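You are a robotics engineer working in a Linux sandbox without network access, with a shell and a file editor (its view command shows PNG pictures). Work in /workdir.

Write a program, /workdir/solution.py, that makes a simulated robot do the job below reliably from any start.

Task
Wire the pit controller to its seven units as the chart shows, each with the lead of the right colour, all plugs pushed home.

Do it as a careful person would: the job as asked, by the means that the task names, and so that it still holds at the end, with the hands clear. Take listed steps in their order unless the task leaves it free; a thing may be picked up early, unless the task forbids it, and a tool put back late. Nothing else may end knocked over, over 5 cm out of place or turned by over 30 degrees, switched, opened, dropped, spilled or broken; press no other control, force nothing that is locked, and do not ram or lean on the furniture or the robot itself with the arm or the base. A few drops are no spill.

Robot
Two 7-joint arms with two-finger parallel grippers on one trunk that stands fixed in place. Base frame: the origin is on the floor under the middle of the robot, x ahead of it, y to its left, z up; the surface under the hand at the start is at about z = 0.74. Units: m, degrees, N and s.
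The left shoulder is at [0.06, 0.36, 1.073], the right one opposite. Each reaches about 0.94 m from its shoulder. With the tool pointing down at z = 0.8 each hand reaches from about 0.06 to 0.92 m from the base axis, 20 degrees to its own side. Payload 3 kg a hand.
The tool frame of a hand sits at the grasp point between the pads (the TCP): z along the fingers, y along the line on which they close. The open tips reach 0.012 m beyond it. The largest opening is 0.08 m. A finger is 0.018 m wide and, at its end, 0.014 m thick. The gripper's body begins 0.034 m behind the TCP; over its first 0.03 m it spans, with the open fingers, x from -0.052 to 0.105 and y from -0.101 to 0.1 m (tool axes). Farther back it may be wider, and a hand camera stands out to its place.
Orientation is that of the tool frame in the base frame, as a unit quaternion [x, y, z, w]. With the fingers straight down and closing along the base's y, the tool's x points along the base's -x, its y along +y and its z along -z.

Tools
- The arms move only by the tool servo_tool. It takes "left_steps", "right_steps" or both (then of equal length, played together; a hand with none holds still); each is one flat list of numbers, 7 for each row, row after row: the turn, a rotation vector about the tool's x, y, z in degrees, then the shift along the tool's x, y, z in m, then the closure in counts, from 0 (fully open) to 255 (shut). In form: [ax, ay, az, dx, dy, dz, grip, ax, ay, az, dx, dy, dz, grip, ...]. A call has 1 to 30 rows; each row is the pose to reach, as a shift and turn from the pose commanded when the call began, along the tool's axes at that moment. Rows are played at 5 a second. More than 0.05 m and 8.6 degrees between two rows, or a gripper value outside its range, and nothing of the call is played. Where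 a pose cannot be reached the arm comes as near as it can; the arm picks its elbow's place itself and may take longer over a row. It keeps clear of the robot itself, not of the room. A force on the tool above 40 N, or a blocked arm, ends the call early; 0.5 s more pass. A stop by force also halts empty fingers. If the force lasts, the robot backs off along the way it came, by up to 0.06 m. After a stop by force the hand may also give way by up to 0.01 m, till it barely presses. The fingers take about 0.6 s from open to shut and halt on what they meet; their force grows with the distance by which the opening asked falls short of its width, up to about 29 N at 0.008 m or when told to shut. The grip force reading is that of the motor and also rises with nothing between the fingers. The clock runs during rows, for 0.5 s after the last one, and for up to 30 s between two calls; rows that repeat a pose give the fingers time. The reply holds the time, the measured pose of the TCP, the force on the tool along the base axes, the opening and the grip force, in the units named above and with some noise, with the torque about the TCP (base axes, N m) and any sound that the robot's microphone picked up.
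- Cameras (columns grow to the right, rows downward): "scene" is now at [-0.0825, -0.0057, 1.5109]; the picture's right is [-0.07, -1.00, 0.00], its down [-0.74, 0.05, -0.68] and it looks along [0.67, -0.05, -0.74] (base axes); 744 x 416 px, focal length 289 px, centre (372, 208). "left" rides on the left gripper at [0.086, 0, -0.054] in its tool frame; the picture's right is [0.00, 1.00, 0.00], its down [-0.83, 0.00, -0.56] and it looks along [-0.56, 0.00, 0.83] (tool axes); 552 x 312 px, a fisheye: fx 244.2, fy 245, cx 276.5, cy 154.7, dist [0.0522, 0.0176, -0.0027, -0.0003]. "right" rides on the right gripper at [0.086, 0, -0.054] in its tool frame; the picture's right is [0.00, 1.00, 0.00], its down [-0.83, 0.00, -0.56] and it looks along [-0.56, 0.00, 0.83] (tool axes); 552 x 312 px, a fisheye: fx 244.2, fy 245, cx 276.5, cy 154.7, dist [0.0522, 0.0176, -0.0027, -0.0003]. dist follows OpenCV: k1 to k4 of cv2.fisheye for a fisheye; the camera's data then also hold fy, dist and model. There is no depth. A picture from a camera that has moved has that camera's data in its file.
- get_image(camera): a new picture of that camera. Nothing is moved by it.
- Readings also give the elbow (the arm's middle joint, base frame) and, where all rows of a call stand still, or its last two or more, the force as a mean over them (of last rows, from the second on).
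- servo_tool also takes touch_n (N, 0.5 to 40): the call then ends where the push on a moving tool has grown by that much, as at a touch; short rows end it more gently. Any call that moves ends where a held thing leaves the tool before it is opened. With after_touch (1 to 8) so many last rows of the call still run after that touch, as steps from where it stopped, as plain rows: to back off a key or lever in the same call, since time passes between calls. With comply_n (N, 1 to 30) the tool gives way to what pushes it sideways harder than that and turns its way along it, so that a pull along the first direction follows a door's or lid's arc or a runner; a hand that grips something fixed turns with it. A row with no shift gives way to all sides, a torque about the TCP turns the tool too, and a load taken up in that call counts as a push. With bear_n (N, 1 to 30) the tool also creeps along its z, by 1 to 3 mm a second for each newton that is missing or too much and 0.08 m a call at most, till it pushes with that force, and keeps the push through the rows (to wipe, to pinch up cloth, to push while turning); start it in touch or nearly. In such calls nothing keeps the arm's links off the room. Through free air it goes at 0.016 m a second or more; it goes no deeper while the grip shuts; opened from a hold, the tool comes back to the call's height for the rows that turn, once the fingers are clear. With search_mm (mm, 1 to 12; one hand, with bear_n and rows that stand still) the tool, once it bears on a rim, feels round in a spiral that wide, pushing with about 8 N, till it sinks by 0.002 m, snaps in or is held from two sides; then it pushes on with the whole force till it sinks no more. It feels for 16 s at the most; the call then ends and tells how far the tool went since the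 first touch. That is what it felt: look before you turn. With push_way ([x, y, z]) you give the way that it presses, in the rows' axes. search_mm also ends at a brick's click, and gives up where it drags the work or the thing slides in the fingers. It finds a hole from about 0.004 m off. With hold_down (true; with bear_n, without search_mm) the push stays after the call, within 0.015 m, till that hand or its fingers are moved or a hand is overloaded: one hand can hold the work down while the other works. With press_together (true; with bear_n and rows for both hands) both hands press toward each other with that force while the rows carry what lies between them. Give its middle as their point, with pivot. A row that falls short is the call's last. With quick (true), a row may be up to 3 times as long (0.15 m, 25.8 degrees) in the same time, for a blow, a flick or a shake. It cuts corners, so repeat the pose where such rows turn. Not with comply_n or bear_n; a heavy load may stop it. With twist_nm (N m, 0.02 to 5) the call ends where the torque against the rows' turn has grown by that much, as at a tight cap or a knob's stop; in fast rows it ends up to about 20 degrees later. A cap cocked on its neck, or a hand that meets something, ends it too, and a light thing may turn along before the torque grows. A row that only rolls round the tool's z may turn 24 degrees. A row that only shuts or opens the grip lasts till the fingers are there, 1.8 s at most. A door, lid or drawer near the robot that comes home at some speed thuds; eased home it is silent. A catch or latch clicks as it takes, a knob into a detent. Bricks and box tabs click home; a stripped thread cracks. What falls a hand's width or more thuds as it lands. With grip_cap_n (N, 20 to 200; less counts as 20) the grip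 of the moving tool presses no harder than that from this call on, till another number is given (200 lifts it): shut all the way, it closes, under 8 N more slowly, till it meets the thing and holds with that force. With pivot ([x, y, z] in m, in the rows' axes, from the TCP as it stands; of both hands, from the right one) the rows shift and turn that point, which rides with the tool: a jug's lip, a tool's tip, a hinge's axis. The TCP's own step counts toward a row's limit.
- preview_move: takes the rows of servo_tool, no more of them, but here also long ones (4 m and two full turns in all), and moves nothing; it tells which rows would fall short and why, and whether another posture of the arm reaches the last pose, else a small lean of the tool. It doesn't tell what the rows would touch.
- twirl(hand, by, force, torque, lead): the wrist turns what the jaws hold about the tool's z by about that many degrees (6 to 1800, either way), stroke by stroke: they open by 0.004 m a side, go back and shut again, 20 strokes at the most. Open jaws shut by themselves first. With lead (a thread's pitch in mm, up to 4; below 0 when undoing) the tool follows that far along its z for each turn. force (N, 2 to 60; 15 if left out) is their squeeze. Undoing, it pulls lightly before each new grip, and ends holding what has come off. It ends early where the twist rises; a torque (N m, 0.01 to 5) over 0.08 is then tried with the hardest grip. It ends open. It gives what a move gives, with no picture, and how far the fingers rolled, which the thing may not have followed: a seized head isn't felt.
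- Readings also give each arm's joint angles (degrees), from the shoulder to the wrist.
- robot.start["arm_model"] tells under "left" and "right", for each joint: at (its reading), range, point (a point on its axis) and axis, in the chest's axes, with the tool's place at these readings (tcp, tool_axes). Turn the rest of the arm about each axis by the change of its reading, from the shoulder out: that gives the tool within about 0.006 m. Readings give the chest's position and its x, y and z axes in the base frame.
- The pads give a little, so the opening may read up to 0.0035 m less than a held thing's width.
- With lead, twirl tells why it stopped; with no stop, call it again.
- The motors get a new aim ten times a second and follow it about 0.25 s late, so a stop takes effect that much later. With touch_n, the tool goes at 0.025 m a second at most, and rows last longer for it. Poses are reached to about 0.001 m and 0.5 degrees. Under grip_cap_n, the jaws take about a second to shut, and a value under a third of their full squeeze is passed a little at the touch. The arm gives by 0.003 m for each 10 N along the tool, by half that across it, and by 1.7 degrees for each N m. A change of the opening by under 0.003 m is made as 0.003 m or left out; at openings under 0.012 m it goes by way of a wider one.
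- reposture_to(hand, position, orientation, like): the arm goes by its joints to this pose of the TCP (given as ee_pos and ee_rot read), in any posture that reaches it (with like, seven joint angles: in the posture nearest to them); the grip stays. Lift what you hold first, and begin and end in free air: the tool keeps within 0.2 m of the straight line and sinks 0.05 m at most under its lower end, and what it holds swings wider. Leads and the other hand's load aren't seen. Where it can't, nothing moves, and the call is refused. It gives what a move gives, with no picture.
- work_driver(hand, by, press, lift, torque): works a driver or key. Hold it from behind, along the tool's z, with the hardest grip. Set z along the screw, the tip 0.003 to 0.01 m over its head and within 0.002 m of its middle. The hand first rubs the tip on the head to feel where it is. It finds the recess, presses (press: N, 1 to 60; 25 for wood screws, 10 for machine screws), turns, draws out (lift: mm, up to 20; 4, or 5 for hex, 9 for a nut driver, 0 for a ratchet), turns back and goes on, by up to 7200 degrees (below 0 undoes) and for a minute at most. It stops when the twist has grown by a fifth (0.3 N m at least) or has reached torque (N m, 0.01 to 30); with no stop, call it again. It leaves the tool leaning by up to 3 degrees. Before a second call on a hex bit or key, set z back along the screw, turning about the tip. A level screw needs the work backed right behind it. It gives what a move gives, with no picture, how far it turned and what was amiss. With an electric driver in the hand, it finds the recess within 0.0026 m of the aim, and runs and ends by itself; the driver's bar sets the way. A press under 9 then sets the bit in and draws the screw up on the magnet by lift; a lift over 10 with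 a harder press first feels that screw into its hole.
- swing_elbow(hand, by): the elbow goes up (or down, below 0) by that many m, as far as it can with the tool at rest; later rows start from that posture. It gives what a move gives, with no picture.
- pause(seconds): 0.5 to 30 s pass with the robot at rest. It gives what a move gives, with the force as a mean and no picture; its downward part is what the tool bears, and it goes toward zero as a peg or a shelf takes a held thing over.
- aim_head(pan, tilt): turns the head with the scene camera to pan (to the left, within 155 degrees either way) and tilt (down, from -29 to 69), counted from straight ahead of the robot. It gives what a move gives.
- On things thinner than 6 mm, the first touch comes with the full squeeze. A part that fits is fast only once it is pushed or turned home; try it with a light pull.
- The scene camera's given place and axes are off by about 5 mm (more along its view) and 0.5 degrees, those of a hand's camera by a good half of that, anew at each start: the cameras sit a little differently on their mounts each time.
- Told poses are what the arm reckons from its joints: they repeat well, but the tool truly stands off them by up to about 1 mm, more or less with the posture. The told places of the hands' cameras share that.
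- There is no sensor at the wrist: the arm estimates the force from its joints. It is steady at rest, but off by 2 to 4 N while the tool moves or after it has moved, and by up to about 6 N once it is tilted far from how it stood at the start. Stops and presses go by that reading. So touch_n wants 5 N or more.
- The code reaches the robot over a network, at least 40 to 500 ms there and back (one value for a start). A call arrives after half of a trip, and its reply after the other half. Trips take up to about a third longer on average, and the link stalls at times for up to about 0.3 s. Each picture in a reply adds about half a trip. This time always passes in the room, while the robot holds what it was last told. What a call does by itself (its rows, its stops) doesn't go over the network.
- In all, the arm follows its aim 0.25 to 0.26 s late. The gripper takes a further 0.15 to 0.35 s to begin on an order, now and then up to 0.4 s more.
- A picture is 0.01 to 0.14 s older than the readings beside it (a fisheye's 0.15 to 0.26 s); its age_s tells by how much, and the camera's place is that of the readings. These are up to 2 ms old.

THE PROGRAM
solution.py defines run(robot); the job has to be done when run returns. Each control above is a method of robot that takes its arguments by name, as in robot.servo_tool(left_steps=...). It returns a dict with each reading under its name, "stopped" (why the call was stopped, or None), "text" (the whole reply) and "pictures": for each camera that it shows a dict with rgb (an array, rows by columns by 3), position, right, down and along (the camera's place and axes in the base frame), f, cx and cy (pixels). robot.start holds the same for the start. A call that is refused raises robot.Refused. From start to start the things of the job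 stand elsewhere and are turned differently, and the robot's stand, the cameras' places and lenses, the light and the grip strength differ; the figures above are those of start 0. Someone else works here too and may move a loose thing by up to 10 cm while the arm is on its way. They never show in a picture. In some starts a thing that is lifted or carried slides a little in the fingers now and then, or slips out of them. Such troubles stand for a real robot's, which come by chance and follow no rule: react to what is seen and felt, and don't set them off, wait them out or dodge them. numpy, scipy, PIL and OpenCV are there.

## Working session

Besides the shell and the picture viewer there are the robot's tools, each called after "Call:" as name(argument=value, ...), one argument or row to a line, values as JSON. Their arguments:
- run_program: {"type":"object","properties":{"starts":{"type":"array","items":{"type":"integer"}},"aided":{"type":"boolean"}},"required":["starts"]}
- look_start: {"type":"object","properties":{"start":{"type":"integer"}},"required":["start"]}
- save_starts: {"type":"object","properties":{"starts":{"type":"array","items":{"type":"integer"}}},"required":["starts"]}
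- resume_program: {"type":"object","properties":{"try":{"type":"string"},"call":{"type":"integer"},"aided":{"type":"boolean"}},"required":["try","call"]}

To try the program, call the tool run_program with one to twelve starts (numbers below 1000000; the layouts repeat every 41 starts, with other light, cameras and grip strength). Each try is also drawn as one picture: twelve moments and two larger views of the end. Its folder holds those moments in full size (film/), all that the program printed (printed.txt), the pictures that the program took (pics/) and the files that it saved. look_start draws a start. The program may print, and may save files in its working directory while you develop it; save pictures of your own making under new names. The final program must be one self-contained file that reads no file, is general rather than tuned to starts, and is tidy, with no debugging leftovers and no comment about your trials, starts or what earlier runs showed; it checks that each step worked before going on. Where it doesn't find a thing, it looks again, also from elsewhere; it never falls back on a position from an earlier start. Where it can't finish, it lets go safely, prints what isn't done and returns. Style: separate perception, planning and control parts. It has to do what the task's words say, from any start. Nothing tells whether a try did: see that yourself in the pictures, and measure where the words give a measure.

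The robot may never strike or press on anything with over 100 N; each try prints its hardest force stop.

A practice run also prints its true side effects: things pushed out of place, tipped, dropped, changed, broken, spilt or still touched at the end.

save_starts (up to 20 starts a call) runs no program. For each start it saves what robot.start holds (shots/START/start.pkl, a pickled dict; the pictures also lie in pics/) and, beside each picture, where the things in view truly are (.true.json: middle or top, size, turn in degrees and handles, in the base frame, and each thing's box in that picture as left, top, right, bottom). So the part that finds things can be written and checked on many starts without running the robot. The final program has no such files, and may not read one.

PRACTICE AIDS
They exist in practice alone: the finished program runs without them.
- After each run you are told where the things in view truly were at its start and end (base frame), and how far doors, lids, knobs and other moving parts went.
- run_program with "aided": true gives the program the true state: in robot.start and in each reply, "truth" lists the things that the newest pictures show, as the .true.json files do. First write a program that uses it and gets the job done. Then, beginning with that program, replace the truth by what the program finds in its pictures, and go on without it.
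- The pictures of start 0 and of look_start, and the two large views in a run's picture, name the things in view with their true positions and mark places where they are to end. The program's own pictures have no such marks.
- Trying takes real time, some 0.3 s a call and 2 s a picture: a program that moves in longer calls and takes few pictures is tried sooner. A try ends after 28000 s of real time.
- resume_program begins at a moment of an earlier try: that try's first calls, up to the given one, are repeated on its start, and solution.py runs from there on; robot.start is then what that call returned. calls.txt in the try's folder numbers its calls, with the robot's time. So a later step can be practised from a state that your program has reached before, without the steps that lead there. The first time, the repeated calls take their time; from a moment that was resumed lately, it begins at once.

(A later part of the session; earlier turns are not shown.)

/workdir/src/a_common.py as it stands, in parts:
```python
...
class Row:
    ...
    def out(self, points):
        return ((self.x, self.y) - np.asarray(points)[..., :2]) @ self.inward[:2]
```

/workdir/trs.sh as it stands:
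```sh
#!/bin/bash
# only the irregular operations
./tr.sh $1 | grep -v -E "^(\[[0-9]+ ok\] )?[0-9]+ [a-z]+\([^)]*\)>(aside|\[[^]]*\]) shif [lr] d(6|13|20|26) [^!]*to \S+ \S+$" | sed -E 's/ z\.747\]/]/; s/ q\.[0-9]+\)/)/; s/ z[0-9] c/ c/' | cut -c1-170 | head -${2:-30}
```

View /workdir/v/m0.png

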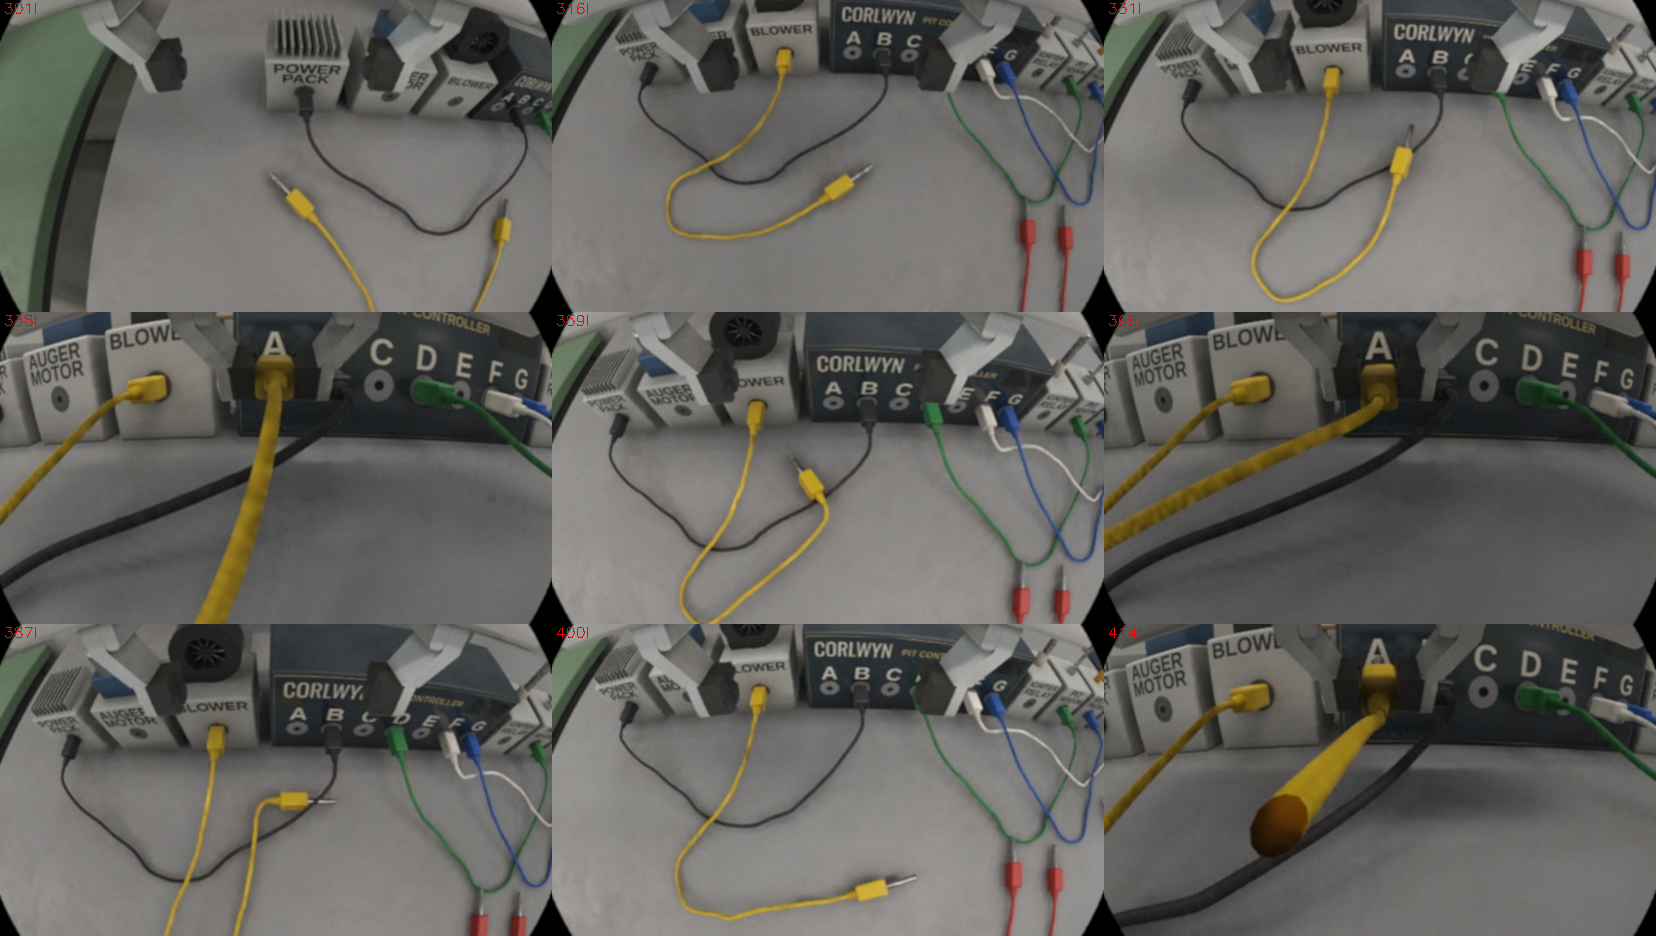

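```bash
cd /workdir && cat > short.py <<'E'
import pickle,glob,re,sys,numpy as np
for d in sorted(glob.glob(f'runs/{sys.argv[1]}*')):
    log=pickle.load(open(d+'/log.pkl','rb')); (x,y,h),_=pickle.load(open(d+'/cal.pkl','rb')); out=[]
    for i,(n,kw,r) in enumerate(log):
        if n=='servo_tool':
            k=[k for k in r if 'out of reach' in k or 'kept' in k]
            a='left' if 'left_steps' in kw else 'right'; p=r[a+'_ee_pos']
            if k:
                m=re.search(r'row \d+: (.*?)(\(1 is.*?\))?; short by (\S+) m and (\S+)',str(r[k[0]]))
                out.append(f"{i}{a[0]} {'H' if r[a+'_gripper_width']<0.02 else ''} x{p[0]:.2f} y{p[1]:.2f} z{p[2]:.2f} j56 {r[a+'_joint angles'][4]:.0f},{r[a+'_joint angles'][5]:.0f} "+(f'{m[1][:22]} {m[3]} {m[4]}' if m else str(r[k[0]])[:60]))
            elif r['stopped'] and 'limit' in r['stopped']: out.append(f"{i}{a[0]} FORCE {re.search(r'at (\d+) N',r['stopped'])[1]} s{p[1]-y:.3f} o{x-p[0]:.3f} z{p[2]:.3f} {[k for k in kw if 'steps' not in k]}")
    print(d[5:],round(x,3),len(out),' | '.join(out[:8]))
E
python3 short.py 012; ./trs.sh 012_start55 22; echo; ./trs.sh 012_start77 26
```

```text
012_start44 0.625 10 322l H x0.49 y0.16 z0.86 j56 92,-33 joint 1, 6 at its end  0.006 5.0 | 323l H x0.49 y0.16 z0.85 j56 87,-33 joint 1, 6 at its end  0.03 0.0 | 324l H x0.49 y0.16 z0.84 j56 83,-33 joint 1, 6 at its end  0.006 0.0 | 327l  x0.49 y0.17 z0.90 j56 127,-32 joint 1, 6 at its end  0.008 7.0 | 328l  x0.48 y0.24 z0.93 j56 163,-33 joint 1, 5, 6 at its e 0.04 2.0 | 405l  x0.41 y0.11 z0.77 j56 155,-1 joint 1, 7 at its end  0.006 1.0 | 407l  x0.42 y0.26 z0.96 j56 164,-33 joint 5, 6 at its end  0.03 5.0 | 426l  x0.41 y0.10 z0.90 j56 -131,-33 joint 6, 7 at its end  0.003 6.0
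012_start46 0.574 3 191r  x0.53 y-0.32 z0.78 j56 -0,-32 joint 6 at its end  0.005 0.0 | 244r FORCE 40 s-0.334 o0.064 z0.762 [] | 323r  x0.51 y-0.27 z0.96 j56 163,-33 joint 5, 6 at its end  0.041 3.0
012_start50 0.775 1 187l FORCE 50 s0.285 o0.041 z0.791 []
012_start55 0.675 2 46l H x0.50 y0.25 z0.78 j56 -4,-33 joint 6 at its end  0.007 0.0 | 547r  x0.49 y0.10 z0.99 j56 -63,84 joint 1 at its end  0.041 3.0
012_start59 0.575 3 48l H x0.53 y0.23 z0.77 j56 -1,-32 joint 6 at its end  0.014 0.0 | 49l H x0.52 y0.23 z0.77 j56 -0,-33 joint 6 at its end  0.016 0.0 | 50l H x0.52 y0.23 z0.77 j56 -0,-32 joint 6 at its end  0.004 0.0
012_start67 0.725 0 
012_start77 0.676 1 751l FORCE 59 s0.197 o0.121 z0.761 []
012_start78 0.725 3 247r FORCE 40 s0.001 o0.023 z0.783 ['bear_n', 'push_way'] | 299r  x0.68 y-0.11 z0.89 j56 163,-32 joint 5, 6 at its end  0.04 6.0 | 300r  x0.62 y-0.20 z0.93 j56 164,-33 joint 5, 6 at its end  0.022 2.0
(black red green purple white blue yellow)
133 red(s-.169 o.077 h-21)>S.036 shif r d13 V c.12 to s-.088 o.120
[2 ok] (white green purple blue yellow)
196 purple  notfound
211 white(s.023 o.056 h5)>S-.072 w2.7 shif r d70 V c1.43 to s-.025 o.135
[2 ok] 261 green(s-.059 o.256 h-121)>S.000 shif l d26 turn15 V c1.02 to s-.013 o.135
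[1 ok] 306 green(s-.054 o.028 h-92)>S.000 w3.8 _carry!w3.8 [s.028 o.098 z.775]  STOP shif r d130 turn15 V c4.89 to s-.025 o.135 FAIL
322 green(s-.037 o.011 h-80)>S.000 w4.6 _carry!w4.6 [s.029 o.103 z.772]  STOP shif l d130 V c8.40 to s-.013 o.150 FAIL
340 green(s-.040 o.012 h-80)>S.000 w3.0 _carry!w3.0 [s.036 o.128 z.789]  STOP shif l d130 turn30 V c13.17 to s-.025 o.135 FAIL
356 green(s-.008 o.014 h-54)>S.000 w.0 shif l d118 turn15 V c18.54 to s-.000 o.150 FAIL
368 green(s-.009 o.013 h-54)>S.000 w.0 shif l d106 turn30 V c22.80 to s-.000 o.150 FAIL
378 green(s-.010 o.013 h-56)>S.000 w3.0 _carry!w3.0 [s.034 o.109 z.780]  STOP shif l d106 turn15 V c34.87 to s-.000 o.150 FAIL
392 green(s-.004 o.020 h-72)>S.000 w.0 shif l d130 V c27.89 to s-.000 o.150 FAIL
404 green(s-.005 o.020 h-73)>S.000 w.0 shif l d130 V c30.34 to s-.000 o.150 FAIL
414 green(s-.005 o.020 h-73)>S.000 w.0 shif l d106 V c37.65 to s-.000 o.150 FAIL
424 green(s-.006 o.019 h-69)>S.000 noplan == green  failed
566 yellow(s.407 o.069 h32)>S.190 w3.0 shif l d58 V c1.44 to s.312 o.165
[2 ok] 611 green(s-.007 o.019 h-69)>S.000 w.0 shif l d118 V c3.19 to s-.000 o.150 FAIL
621 green(s-.008 o.019 h-70)>S.000 w.0 shif l d118 V c6.02 to s-.000 o.150 FAIL
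631 green(s-.007 o.019 h-69)>S.000 w.0 shif l d130 turn15 V c7.22 to s-.000 o.150 FAIL
641 green(s-.007 o.019 h-69)>S.000 w.0 shif l d118 turn-15 V c9.45 to s-.000 o.150 FAIL
651 green(s-.007 o.018 h-68)>S.000 w.0 shif l d130 V c12.00 to s-.000 o.150 FAIL

(black red green white purple blue yellow)
36 blue(s.252 o.038 h-19)>aside
110 blue(s.149 o.156 h-22)>aside w19.6 shif l d13 V c.12 to s.112 o.165
138 blue(s.115 o.140 h-11)>aside w19.4 shif l d13 V c.07 to s.112 o.240
[2 ok] (purple white blue yellow)
[2 ok] 288 white(s-.039 o.205 h11)>[s-.172 o.205] close!w27.6 [s-.041 o.218 z.763]  STOP shif r d26 V c.66 to s-.175 o.225 FAIL
298 white(s-.038 o.205 h7)>[s-.172 o.205] w2.2 shif r d82 V c1.53 to s-.175 o.225
311 white(s-.025 o.205 h30)>S-.072 shif r d13 V c.16 to s-.025 o.165
371 blue(s.112 o.237 h-67)>[s-.094 o.210] w19.6 shif l d13 V c.35 to s-.088 o.255
384 blue(s.194 o.122 h27)>[s-.027 o.130] _carry!w14.0 [s.182 o.137 z.839]  STOP shif l d13 V c1.67 to s-.013 o.135 FAIL
398 blue(s.206 o.113 h55)>[s.033 o.130] w.0 shif l d142 V c1.99 to s.037 o.135 FAIL
436 blue  notfound == blue  failed
[1 ok] 519 yellow(s.129 o.136 h-54)>S.108 w19.2 _carry!w19.2 [s.144 o.161 z.825]  STOP shif l d6 V c2.26 to s.150 o.210 FAIL
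533 yellow(s.141 o.140 h-49)>S.108 w19.5 _carry!w19.4 [s.155 o.173 z.826]  STOP shif l d13 V c2.29 to s.150 o.225 FAIL
547 yellow(s.147 o.140 h-37)>S.108 w2.1 _carry!w2.1 [s.218 o.215 z.823]  STOP shif l d82 V c1.68 to s.150 o.225 FAIL
561 yellow(s.146 o.150 h-43)>S.108 close!w27.9 [s.151 o.155 z.762]  STOP shif l d20 V c3.48 to s.150 o.225 FAIL
569 yellow(s.150 o.147 h-34)>S.108 w2.7 _carry!w2.7 [s.212 o.223 z.784]  STOP shif l d82 turn-15 V c3.72 to s.150 o.225 FAIL
583 yellow(s.150 o.154 h-36)>S.108 w3.0 _carry!w3.0 [s.215 o.219 z.778]  STOP shif l d82 V c4.53 to s.150 o.225 FAIL
597 yellow(s.149 o.156 h-36)>S.108 w2.7 _carry!w2.9 [s.219 o.220 z.774]  STOP shif l d94 turn-30 V c5.89 to s.150 o.225 FAIL
611 yellow(s.150 o.159 h-50)>S.108 w2.3 _carry!w2.3 [s.232 o.196 z.825]  STOP shif l d130 turn180 V c2.13 to s.150 o.225 FAIL
625 yellow(s.151 o.160 h-48)>S.108 w2.9 _carry!w2.9 [s.219 o.209 z.838]  STOP shif r d106 V c2.04 to s.150 o.225 FAIL
643 yellow(s.157 o.163 h-49)>S.108 w2.1 _carry!w2.1 [s.235 o.221 z.848]  STOP shif r d82 V c1.77 to s.150 o.240 FAIL
657 yellow(s.179 o.178 h-77)>S.108 shif r d20 V c.89 to s.150 o.255
670 yellow(s.171 o.225 h-156)>S.108 w4.8 plug l d26 c.00 FAIL
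[1 ok] 710 blue(s.195 o.118 h-3)>[s.050 o.130] _carry!w14.2 [s.182 o.130 z.861]  STOP shif l d6 V c3.73 to s.037 o.135 FAIL
730 blue(s.198 o.115 h-11)>[s.050 o.130] _carry!w14.3 [s.192 o.127 z.848]  STOP shif l d6 V c6.07 to s.050 o.150 FAIL
```

```bash
cd /workdir && ls && wc -l src/*.py && cat src/a_common.py src/e_plan.py
```

```text
__pycache__
base.py
build.sh
cal.pkl
calls.py
cam.py
ed.py
ex1.py
ex2.py
ex3.py
ex4.py
ex5.py
hv.py
ins.py
kin.py
mont.py
ov.py
ov2.py
pics
pv.py
runs
short.py
shots
show.py
solution.py
src
src_v1
src_v2
start0
t1.py
t2.py
t3.py
t4.py
t5.py
t6.py
t7.py
t8.py
t9.py
tr.sh
trs.sh
v
  144 src/a_common.py
  140 src/b_row.py
  116 src/c_chart.py
  228 src/d_plugs.py
   56 src/dbg.py
  338 src/e_plan.py
  168 src/f_arm.py
  459 src/g_job.py
 1649 total
"""Wire the pit controller to its seven units as the chart shows.

Parts: dimensions and geometry, perception, planning, control, and the job.
Lengths are in metres, angles in degrees, positions in the base frame.
"""
import itertools
from dataclasses import dataclass, field, replace

import cv2
import numpy as np
from scipy.ndimage import map_coordinates
from scipy.optimize import least_squares, linear_sum_assignment
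from scipy.spatial.transform import Rotation

# =============================================================================
# Dimensions and geometry
# =============================================================================

TABLE_Z = 0.74
TABLE_DEPTH = 0.35          # from the socket faces to the table's near edge
SOCKET_Z = TABLE_Z + 0.04
SOCKET_PITCH = 0.036
DISC_RADIUS = 0.011         # the grey disc round each socket
CONTROLLER_WIDTH = 0.27
CONTROLLER_TOP = TABLE_Z + 0.11
UNIT_TOP = TABLE_Z + 0.083
ROW_HALF_LENGTH = 0.47
PORTS = "ABCDEFG"

BODY_LENGTH = 0.026
BODY_WIDTH = 0.015
BOOT_LENGTH = 0.012
PIN_LENGTH = 0.030          # of the longer kind
PLUG_OUT = BODY_LENGTH + BOOT_LENGTH    # from the front of a plug's body to its cord
CORD_LENGTH = 0.42
CORD_RADIUS = 0.002
AXIS_Z = TABLE_Z + BODY_WIDTH / 2   # axis of a plug that lies on the table

FINGER_FREE_SLOPE = 0.24    # a hand camera shows its fingers below this slope of the rays

UP = np.array([0.0, 0.0, 1.0])


def direction(heading):
    """Level unit vector at this heading."""
    angle = np.radians(heading)
    return np.stack([np.cos(angle), np.sin(angle), np.zeros_like(angle)], axis=-1)


def wrap(angle):
    return (angle + 180.0) % 360.0 - 180.0


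def tool_rotation(heading=0.0, tilt=0.0):
    """Fingers down, swung by `tilt` toward `heading`; the camera trails behind them."""
    return Rotation.from_euler("ZY", [heading, 180.0 - tilt], degrees=True)


class View:
    """A picture with its camera model; `mount` corrects the told pose of the camera."""

    def __init__(self, picture, mount=None):
        self.picture = picture
        self.rgb = np.ascontiguousarray(picture["rgb"], dtype=np.float32)
        told = Rotation.from_matrix([picture["right"], picture["down"], picture["along"]])
        self.told_axes = told.as_matrix()
        self.focal = np.array([picture["f"], picture.get("fy", picture["f"])])
        self.centre = np.array([picture["cx"], picture["cy"]])
        self.dist = picture.get("dist")
        self.set_mount(np.zeros(6) if mount is None else mount)

    def set_mount(self, mount):
        self.axes = Rotation.from_rotvec(mount[:3]).as_matrix() @ self.told_axes
        self.origin = np.asarray(self.picture["position"], float) + mount[3:] @ self.told_axes

    def _stretch(self, angle):
        k, a2 = self.dist, angle * angle
        return 1 + a2 * (k[0] + a2 * (k[1] + a2 * (k[2] + a2 * k[3])))

    def project(self, points):
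        """Pixels of points; what lies behind the camera goes far out of the picture."""
        q = (np.asarray(points, float) - self.origin) @ self.axes.T
        if self.dist is None:
            scale = 1 / np.maximum(q[..., 2], 1e-4)
        else:
            radius = np.hypot(q[..., 0], q[..., 1]) + 1e-12
            angle = np.minimum(np.arctan2(radius, q[..., 2]), 1.5)
            scale = angle * self._stretch(angle) / radius
        return self.centre + self.focal * q[..., :2] * scale[..., None]

    def ray(self, pixels):
        flat = (np.asarray(pixels, float) - self.centre) / self.focal
        depth = np.ones(flat.shape[:-1])
        if self.dist is not None:
            angle = radius = np.linalg.norm(flat, axis=-1) + 1e-12
            for _ in range(10):
                angle = radius / self._stretch(angle)
            depth = radius / np.tan(angle)
        return np.concatenate([flat, depth[..., None]], axis=-1) @ self.axes

    def sees(self, points, border=3):
        """Whether points fall inside the picture and inside the lens's image circle."""
        pixels = self.project(points)
        size = np.array(self.rgb.shape[1::-1])
        inside = np.all((pixels >= border) & (pixels < size - 1 - border), axis=-1)
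        if self.dist is not None:
            inside &= np.linalg.norm(pixels - self.centre, axis=-1) < 0.47 * size[0]
        return inside

    def sample(self, points, image=None):
        """The picture (or an image in its pixels) resampled on a grid of points."""
        pixels = self.project(points).astype(np.float32)
        source = self.rgb if image is None else image
        return cv2.remap(source, pixels[..., 0], pixels[..., 1], cv2.INTER_LINEAR)


@dataclass
class Row:
    """The upright plane of the socket faces, through the foot of the controller's middle."""

    x: float
    y: float
    heading: float = 0.0

    @property
    def inward(self):
        return direction(self.heading)

    @property
    def leftward(self):
        return direction(self.heading + 90)

    def point(self, side, out=0.0, z=SOCKET_Z):
        """Points `side` to the left of the middle and `out` in front of the faces."""
        side, out, z = (np.asarray(v, float)[..., None] for v in (side, out, z))
        return np.array([self.x, self.y, 0]) + side * self.leftward - out * self.inward + z * UP

    def side(self, points):
        return (np.asarray(points)[..., :2] - (self.x, self.y)) @ self.leftward[:2]

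    def out(self, points):
        return ((self.x, self.y) - np.asarray(points)[..., :2]) @ self.inward[:2]


# =============================================================================
# Planning: reach and room for the hand
# =============================================================================

SHOULDER = np.array([0.06, 0.36, 1.073])
CAMERA_IN_TOOL = np.array([0.086, 0.0, -0.054])
STRETCH_RANGE = (0.24, 0.69)        # shoulder to wrist
INSERT_TILT = 30.0                  # keeps the hand off the faces and its camera off the table
CARRY_Z = TABLE_Z + 0.085
TRAVEL_Z = TABLE_Z + 0.15
LANE_OUT = 0.10                     # carried plugs travel this far in front of the faces


def stretch(sign, position, rotation):
    """Distance from the shoulder to the wrist that a pose asks of the arm on that side."""
    axis = rotation.apply(UP)
    flange = position - 0.207 * axis - SHOULDER * (1, sign, 1)
    along = flange @ axis
    return np.hypot(along, np.linalg.norm(flange - along * axis) - 0.088)


def strain(sign, *poses):
    """0 for poses in the middle of an arm's reach, over 1 if one of them is out of it."""
    low, high = STRETCH_RANGE
    return max(abs(2 * (stretch(sign, *pose) - low) / (high - low) - 1) for pose in poses)


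def lookout_pose(sign, row, spot, distance):
    """A pose within reach from which the hand camera looks down on a spot most steeply."""
    side, out = row.side(spot), np.clip(row.out(spot), 0.07, 0.27)
    toward_shoulder = np.sign(row.side(SHOULDER * (1, sign, 1)) - side)
    poses = []
    for shift, tilt in ((0, -10), (0, 0), (0.05, 0), (0.05, 10), (0.1, 10), (0.15, 10), (0.25, 10), (0, -20)):
        rotation = tool_rotation(row.heading, tilt)
        sight = tool_rotation(row.heading, tilt + 27).apply(UP)
        camera = row.point(side + toward_shoulder * shift, out, AXIS_Z) - distance * sight
        poses.append((camera - rotation.apply(CAMERA_IN_TOOL), rotation))
    return min(poses, key=lambda pose: max(strain(sign, pose), 0.9))


def hand_points(opening):
    """Points on the outside of the fingers, the hand and its camera, in the tool frame."""
    def grid(xs, ys, zs):
        return np.array(list(itertools.product(xs, ys, zs)))

    fingers = np.outer((-1, 1), opening / 2 + np.array([0.0, 0.007, 0.014])).ravel()
    return np.vstack([grid((-0.009, 0.009), fingers, (0.0125, 0.0, -0.015)),
                      grid((-0.012, 0.012), (-opening / 2 - 0.026, opening / 2 + 0.026), (-0.02,)),
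                      grid((-0.028, 0.0, 0.028), np.linspace(-0.101, 0.101, 15), (-0.034,)),
                      grid((-0.032, 0.032), (-0.101, 0.101), (-0.06, -0.1)),
                      grid((-0.052,), (-0.02, 0.02), (-0.0445, -0.08)),
                      grid((0.075, 0.092, 0.105), (-0.013, 0.013), (-0.05,))])


def hand_is_free(row, seated_sides, position, rotation, opening):
    """Whether the hand can come down to a pose past the faces, the seated plugs and their stiff cord ends."""
    points = position + rotation.apply(hand_points(opening))
    out = row.out(points)
    top = np.interp(out, (PLUG_OUT, PLUG_OUT + 0.003, PLUG_OUT + 0.04, PLUG_OUT + 0.041),
                    (SOCKET_Z + 0.012, SOCKET_Z + 0.003, SOCKET_Z - 0.008, TABLE_Z))
    low = row.side(points[points[:, 2] < top])
    return out.min() > 0.004 and not any((abs(low - side) < 0.011).any() for side in seated_sides)


# =============================================================================
# Planning: grasps
# =============================================================================

def at_socket(row, colour, side, gap):
    """A plug that points at a socket, with its body `gap` in front of the face."""
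    return Plug(colour, row.point(side, gap + BODY_LENGTH / 2), row.heading)


@dataclass
class Grasp:
    """A way to take a plug: `depth` behind its body's front, the tool turned by `turn` against it.

    For a pinch on the cord, `line` is where the plug would lie if the cord ran straight on.
    """

    line: Plug
    depth: float
    turn: float
    tilt: float
    opening: float
    clearance: float        # of the fingertips over the table
    cost: float = 0.0

    @property
    def rise(self):
        """Height of the TCP over the plug's axis."""
        tilt = np.radians(self.tilt)
        return TABLE_Z + self.clearance + 0.0125 * np.cos(tilt) + 0.009 * np.sin(tilt) - AXIS_Z

    @property
    def reversed(self):
        return abs(self.turn) > 90

    @property
    def slack(self):
        """Length of cord between the fingers and the plug."""
        return max(self.depth - PLUG_OUT, 0.0)

    @property
    def pose(self):
        return self.carrying(self.line)[0], tool_rotation(self.line.heading + self.turn, self.tilt)

    def carrying(self, place):
        """The pose that brings the held plug, squared up by the fingers, to a place."""
        return (place.point(BODY_LENGTH / 2 - self.depth) + self.rise * UP,
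                tool_rotation(place.heading + 180 * self.reversed, self.tilt))

    def held_at(self, position, rotation):
        """Where the held plug is, as seen from above, at this pose of the hand."""
        across = rotation.apply((0, 1, 0))
        heading = wrap(np.degrees(np.arctan2(-across[0], across[1])) + 180 * self.reversed)
        centre = position + (self.depth - BODY_LENGTH / 2) * direction(heading)
        return Plug(self.line.colour, np.r_[centre[:2], AXIS_Z], heading, 0.7)

    def route(self, row, place, other_end):
        """Poses that draw the plug back and take it over the other leads till it is before or above a place.

        The way is as high as its length makes worthwhile and the cord to `other_end` allows. A plug
        that dangles from the fingers is brought a little too far, so that lowering it draws it straight.
        """
        (start, rotation), (end, end_rotation) = self.pose, self.carrying(place)
        height = max(CARRY_Z, TABLE_Z + 0.9 * self.slack)
        back = (0.02 + 0.4 * self.slack) * (abs(wrap(self.line.heading - row.heading)) < 70)
        drawn = start - back * direction(self.line.heading) + (0.012 + 0.4 * self.slack) * UP
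        end = end + 0.3 * self.slack * direction(place.heading)
        first, last = (row.point(row.side(point), max(row.out(point), 0.07), height) for point in (drawn, end))
        turn = (end_rotation * rotation.inv()).as_rotvec()
        poses = [(drawn, rotation), (first, rotation)]
        for part in (0.2, 0.5, 0.8):
            point = first + part * (last - first)
            allowed = TABLE_Z + np.sqrt(max((0.32 - self.slack) ** 2 - np.sum((point - other_end)[:2] ** 2), 0.0))
            lift = np.clip(min(allowed - height, np.linalg.norm(last - first) - 0.08), 0.0, 0.12)
            upright = Rotation.from_euler("Y", self.tilt * lift / 0.16, degrees=True)
            poses.append((row.point(row.side(point), max(row.out(point), LANE_OUT), height + lift),
                          Rotation.from_rotvec(turn * min(2 * part, 1)) * rotation * upright))
        return poses + [(last, end_rotation)]


def crowding(table, layers, grasp):
    """How much the fingers and the camera of a grasp would come down on other things."""
    position, _ = grasp.pose
    frame = Plug("", np.r_[position[:2], AXIS_Z], grasp.line.heading + grasp.turn)
    reach = grasp.opening / 2 + 0.015
    fingers = frame.point(*np.meshgrid(np.arange(-0.010, 0.0101 + grasp.tilt / 6000, 0.002),
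                                       np.arange(-reach, reach, 0.002)))
    things, bodies, across = (4 * table.read(layer, fingers).sum() for layer in layers)
    cost = things / (400 if grasp.clearance > 2 * CORD_RADIUS else 60) + bodies / 20 + across / 50
    if grasp.tilt > 25:
        camera = frame.point(*np.meshgrid(np.arange(-0.116, -0.096, 0.002), np.arange(-0.014, 0.0141, 0.002)))
        cost += 4 * table.read(layers[1], camera).sum() / 150
    return cost


def rank_grasps(table, plug, seated_sides, grasps, failed):
    """The grasps that have room, the cheapest first; those like a `failed` one come late."""
    layers = table.surroundings(plug)
    grasps = [grasp for grasp in grasps if hand_is_free(table.row, seated_sides, *grasp.pose, grasp.opening)]
    for grasp in grasps:
        grasp.cost += crowding(table, layers, grasp)
        grasp.cost += sum(0.8 + 0.5 * (abs(grasp.turn - other.turn) < 5) + 0.5 * other.cost for other in failed
                          if np.linalg.norm((grasp.pose[0] - other.pose[0])[:2]) < 0.012)
    return sorted(grasps, key=lambda grasp: grasp.cost)


def inserting_grasps(plug, side):
    """Grasps by the rear of the body, which leave room to push the plug home at this socket."""
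    depths = (0.026, 0.028) if abs(side) < CONTROLLER_WIDTH / 2 else (0.026, 0.028, 0.023, 0.020)
    jaws = [(0, 0.030, 0.0), (0, 0.023, 0.25)]
    jaws += [(way * turn, 0.030 + turn / 2500, turn / 30) for turn in (10, 20) for way in (-1, 1)]
    return [Grasp(plug, depth, turn, INSERT_TILT, opening, clearance, cost + extra + 50 * abs(depth - 0.026))
            for depth in depths for turn, opening, cost in jaws for clearance, extra in ((0.002, 0.0), (0.0045, 0.2))]


def shifting_grasps(plug, cord):
    """Grasps that are good enough to move the plug: on its body, its boot or its cord.

    Where another lead lies across the cord, a pinch behind the crossing draws the plug out from under it.
    """
    holds = [(depth, plug) for depth in (0.006, 0.013, 0.020, 0.026, 0.034)] + list(cord.lines(plug.colour))
    grasps = []
    for (depth, line), turn, (tilt, flip) in itertools.product(
            holds, (0, -15, 15, -30, 30, -45, 45), ((INSERT_TILT, 0), (0, 0), (0, 180))):
        on_cord = depth > PLUG_OUT
        heading = wrap(line.heading + turn + flip)
        if abs(heading) > (45 if tilt else 110) or (on_cord and tilt):
            continue
        cost = (0.5 * (depth > BODY_LENGTH) + 0.5 * on_cord + 7 * abs(depth - 0.015) + abs(turn) / 40
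                + abs(heading) / 200 + 0.3 * (flip > 0) + 0.2 * (tilt > 0) + 1.5 * (depth < cord.covered_at < 0.09))
        opening = (0.026 if on_cord else 0.028) + abs(turn) / 2500
        grasps.append(Grasp(line, depth, turn + flip, tilt, opening, 0.001 if on_cord else 0.0045, cost))
    return grasps


# =============================================================================
# Planning: which plug goes where, and when
# =============================================================================

IN_THE_WAY = 0.025          # a plug this near to where a wired cord will lie is set aside,
WELL_CLEAR = 0.05           # to a place this far from it
EASY_SPAN = 0.32            # a lead that is spread wider pulls its loose plug askew


@dataclass
class Bench:
    """What is known of the work: the row, each lead's two sockets, and where its plugs are."""

    row: Row
    sockets: dict = field(default_factory=dict)     # colour -> sides of its two sockets
    names: dict = field(default_factory=dict)       # side -> what to call that socket
    loose: dict = field(default_factory=dict)       # colour -> loose plugs as last seen
    seated: dict = field(default_factory=dict)      # side -> width of the plug that is home there

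    def open_sockets(self, colour):
        return [side for side in self.sockets[colour] if side not in self.seated]

    def note(self, table, colour):
        """Take over what a map shows of a lead; plugs outside the map are remembered."""
        seen = table.plugs(colour)
        unseen = [plug for plug in self.loose.get(colour, ()) if not table.shows(plug.centre)
                  and all(np.linalg.norm(plug.centre - other.centre) > 0.03 for other in seen)]
        ranked = sorted(seen + unseen, key=lambda plug: -plug.score + 0.15 * (plug in unseen))
        self.loose[colour] = ranked[:len(self.open_sockets(colour))]

    def forget(self, plug):
        self.loose[plug.colour] = [other for other in self.loose[plug.colour] if other is not plug]

    def moved(self, plug, place):
        self.forget(plug)
        self.loose[plug.colour].append(place)

    def other_end(self, plug):
        """Where the other plug of the same lead is; the plug's own place if that isn't known."""
        ends = [self.row.point(side, BODY_LENGTH / 2) for side in self.sockets[plug.colour] if side in self.seated]
        ends += [other.centre for other in self.loose[plug.colour] if other is not plug]
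        return ends[0] if ends else plug.centre

    def depth(self, colour):
        """How far out from the faces a lead will lie once it is wired."""
        return PLUG_OUT + 0.45 * np.sqrt(max(CORD_LENGTH ** 2 - np.ptp(self.sockets[colour]) ** 2, 0.0))

    def clearance(self, colour, point):
        """Distance of a point from the area that a lead will take once it is wired; negative inside."""
        low, high = sorted(self.sockets[colour])
        middle, depth = (low + high) / 2, self.depth(colour)
        area = np.float32([(low, -1), (low, 0.075), (middle - 0.035, depth),
                           (middle + 0.035, depth), (high, 0.075), (high, -1)])
        return -cv2.pointPolygonTest(area, (float(self.row.side(point)), float(self.row.out(point))), True)


def wiring_order(bench, colours):
    """The order of the leads in which the fewest plugs have to be set aside, least far, or passed over."""
    covered, passed = {}, {}
    for wired, waiting in itertools.permutations(colours, 2):
        way = [*bench.sockets[wired], *(bench.row.side(plug.centre) for plug in bench.loose[wired])]
        plugs, trouble = bench.loose[waiting], 1 + 40 * max(bench.depth(wired) - 0.19, 0)
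        covered[wired, waiting] = [(trouble, plug) for plug in plugs if bench.clearance(wired, plug.centre) < IN_THE_WAY]
        passed[wired, waiting] = sum(min(way) < bench.row.side(plug.centre) < max(way) for plug in plugs)

    def effort(order):
        pairs, set_aside = list(itertools.combinations(order, 2)), {}
        for trouble, plug in itertools.chain(*(covered[pair] for pair in pairs)):
            set_aside[plug] = max(trouble, set_aside.get(plug, 0))
        return sum(set_aside.values()) + 0.3 * sum(passed[pair] for pair in pairs)

    return list(min(itertools.permutations(colours), key=effort))


@dataclass
class Step:
    """A plug to move: into `socket` if there is one, else (or if that can't be) toward `goal`."""

    plug: Plug
    goal: np.ndarray
    socket: float = None
    keep_clear_of: tuple = ()       # leads that will be wired before this one


def next_step(bench, colour):
    """The next move of a lead. Its ends never pass each other, as that would curl the cord."""
    row, sockets = bench.row, sorted(bench.open_sockets(colour))
    plugs = sorted(bench.loose[colour], key=lambda plug: row.side(plug.centre))

    def plug_in(plug, socket):
        return Step(plug, row.point(np.mean([socket, row.side(plug.centre)]), 0.14, AXIS_Z), socket)

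    if len(plugs) == 1:
        return plug_in(plugs[0], min(sockets, key=lambda side: abs(side - row.side(plugs[0].centre))))

    def spread(way):
        """How wide the lead is drawn if its left (1) or right (-1) plug goes in first."""
        socket, other = sockets[way > 0], plugs[way < 0]
        room = way * (socket - row.side(other.centre))
        return np.linalg.norm(other.centre - row.point(socket, BODY_LENGTH / 2)) + (room < 0.04) + (room < 0)

    way = min((-1, 1), key=spread)
    plug, other = plugs[way > 0], plugs[way < 0]
    if spread(way) < EASY_SPAN:
        return plug_in(plug, sockets[way > 0])
    ahead, behind = row.side(plug.centre), row.side(other.centre)
    if way * (ahead - behind) > 0.17:
        moved, side = other, ahead - way * 0.06
    else:
        moved, side = plug, behind + way * np.clip(way * (sockets[way < 0] - behind) + 0.1, 0.15, 0.28)
    return Step(moved, row.point(side, np.clip(row.out(moved.centre), 0.13, 0.21), AXIS_Z))


def free_places(bench, table, step):
    """Places on bare table, with their costs, where the plug of a step may be laid; the best first."""
    row, plug = bench.row, step.plug
    other_end = bench.other_end(plug)
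    own_side = row.side(plug.centre) if step.socket is None else step.socket
    way = np.sign(own_side - row.side(other_end))
    reach = max(0.33, np.linalg.norm(plug.centre - other_end))
    own = np.linalg.norm(np.indices(table.bare.shape).T - table.pixels(plug.centre)[::-1], axis=-1).T < 45
    taken = 1 - table.bare - np.where(own, table.shares[plug.colour],
                                      0.9 * (table.shares[plug.colour] - table.bodies[plug.colour]))
    footprint = np.meshgrid(np.arange(-0.034, 0.038, 0.004), np.arange(-0.032, 0.0321, 0.002))
    places = []
    for side, out in itertools.product(np.arange(-0.55, 0.551, 0.0125), np.arange(0.09, 0.28, 0.015)):
        place = Plug(plug.colour, row.point(side, out, AXIS_Z), row.heading, plug.score)
        detour = np.hypot(2 * (side - row.side(step.goal)), out - row.out(step.goal))
        if (detour > 0.6 or np.linalg.norm(place.centre - other_end) > reach
                or (way and way * (side - row.side(other_end)) < 0.04)):
            continue
        cost = 5 * detour + 15 * max(0.99 - table.read(1 - taken, place.point(*footprint)).mean(), 0)
        if step.keep_clear_of:
            # Straight outward, and not so far past the other plug that the cord would buckle.
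            cost += 30 * max(WELL_CLEAR - min(bench.clearance(colour, place.centre) for colour in step.keep_clear_of), 0)
            cost += 40 * max(out - row.out(other_end) - 0.13, 0) + 40 * max(abs(side - own_side) - 0.04, 0)
        places.append((cost, place))
    return sorted(places, key=lambda pair: pair[0])
```

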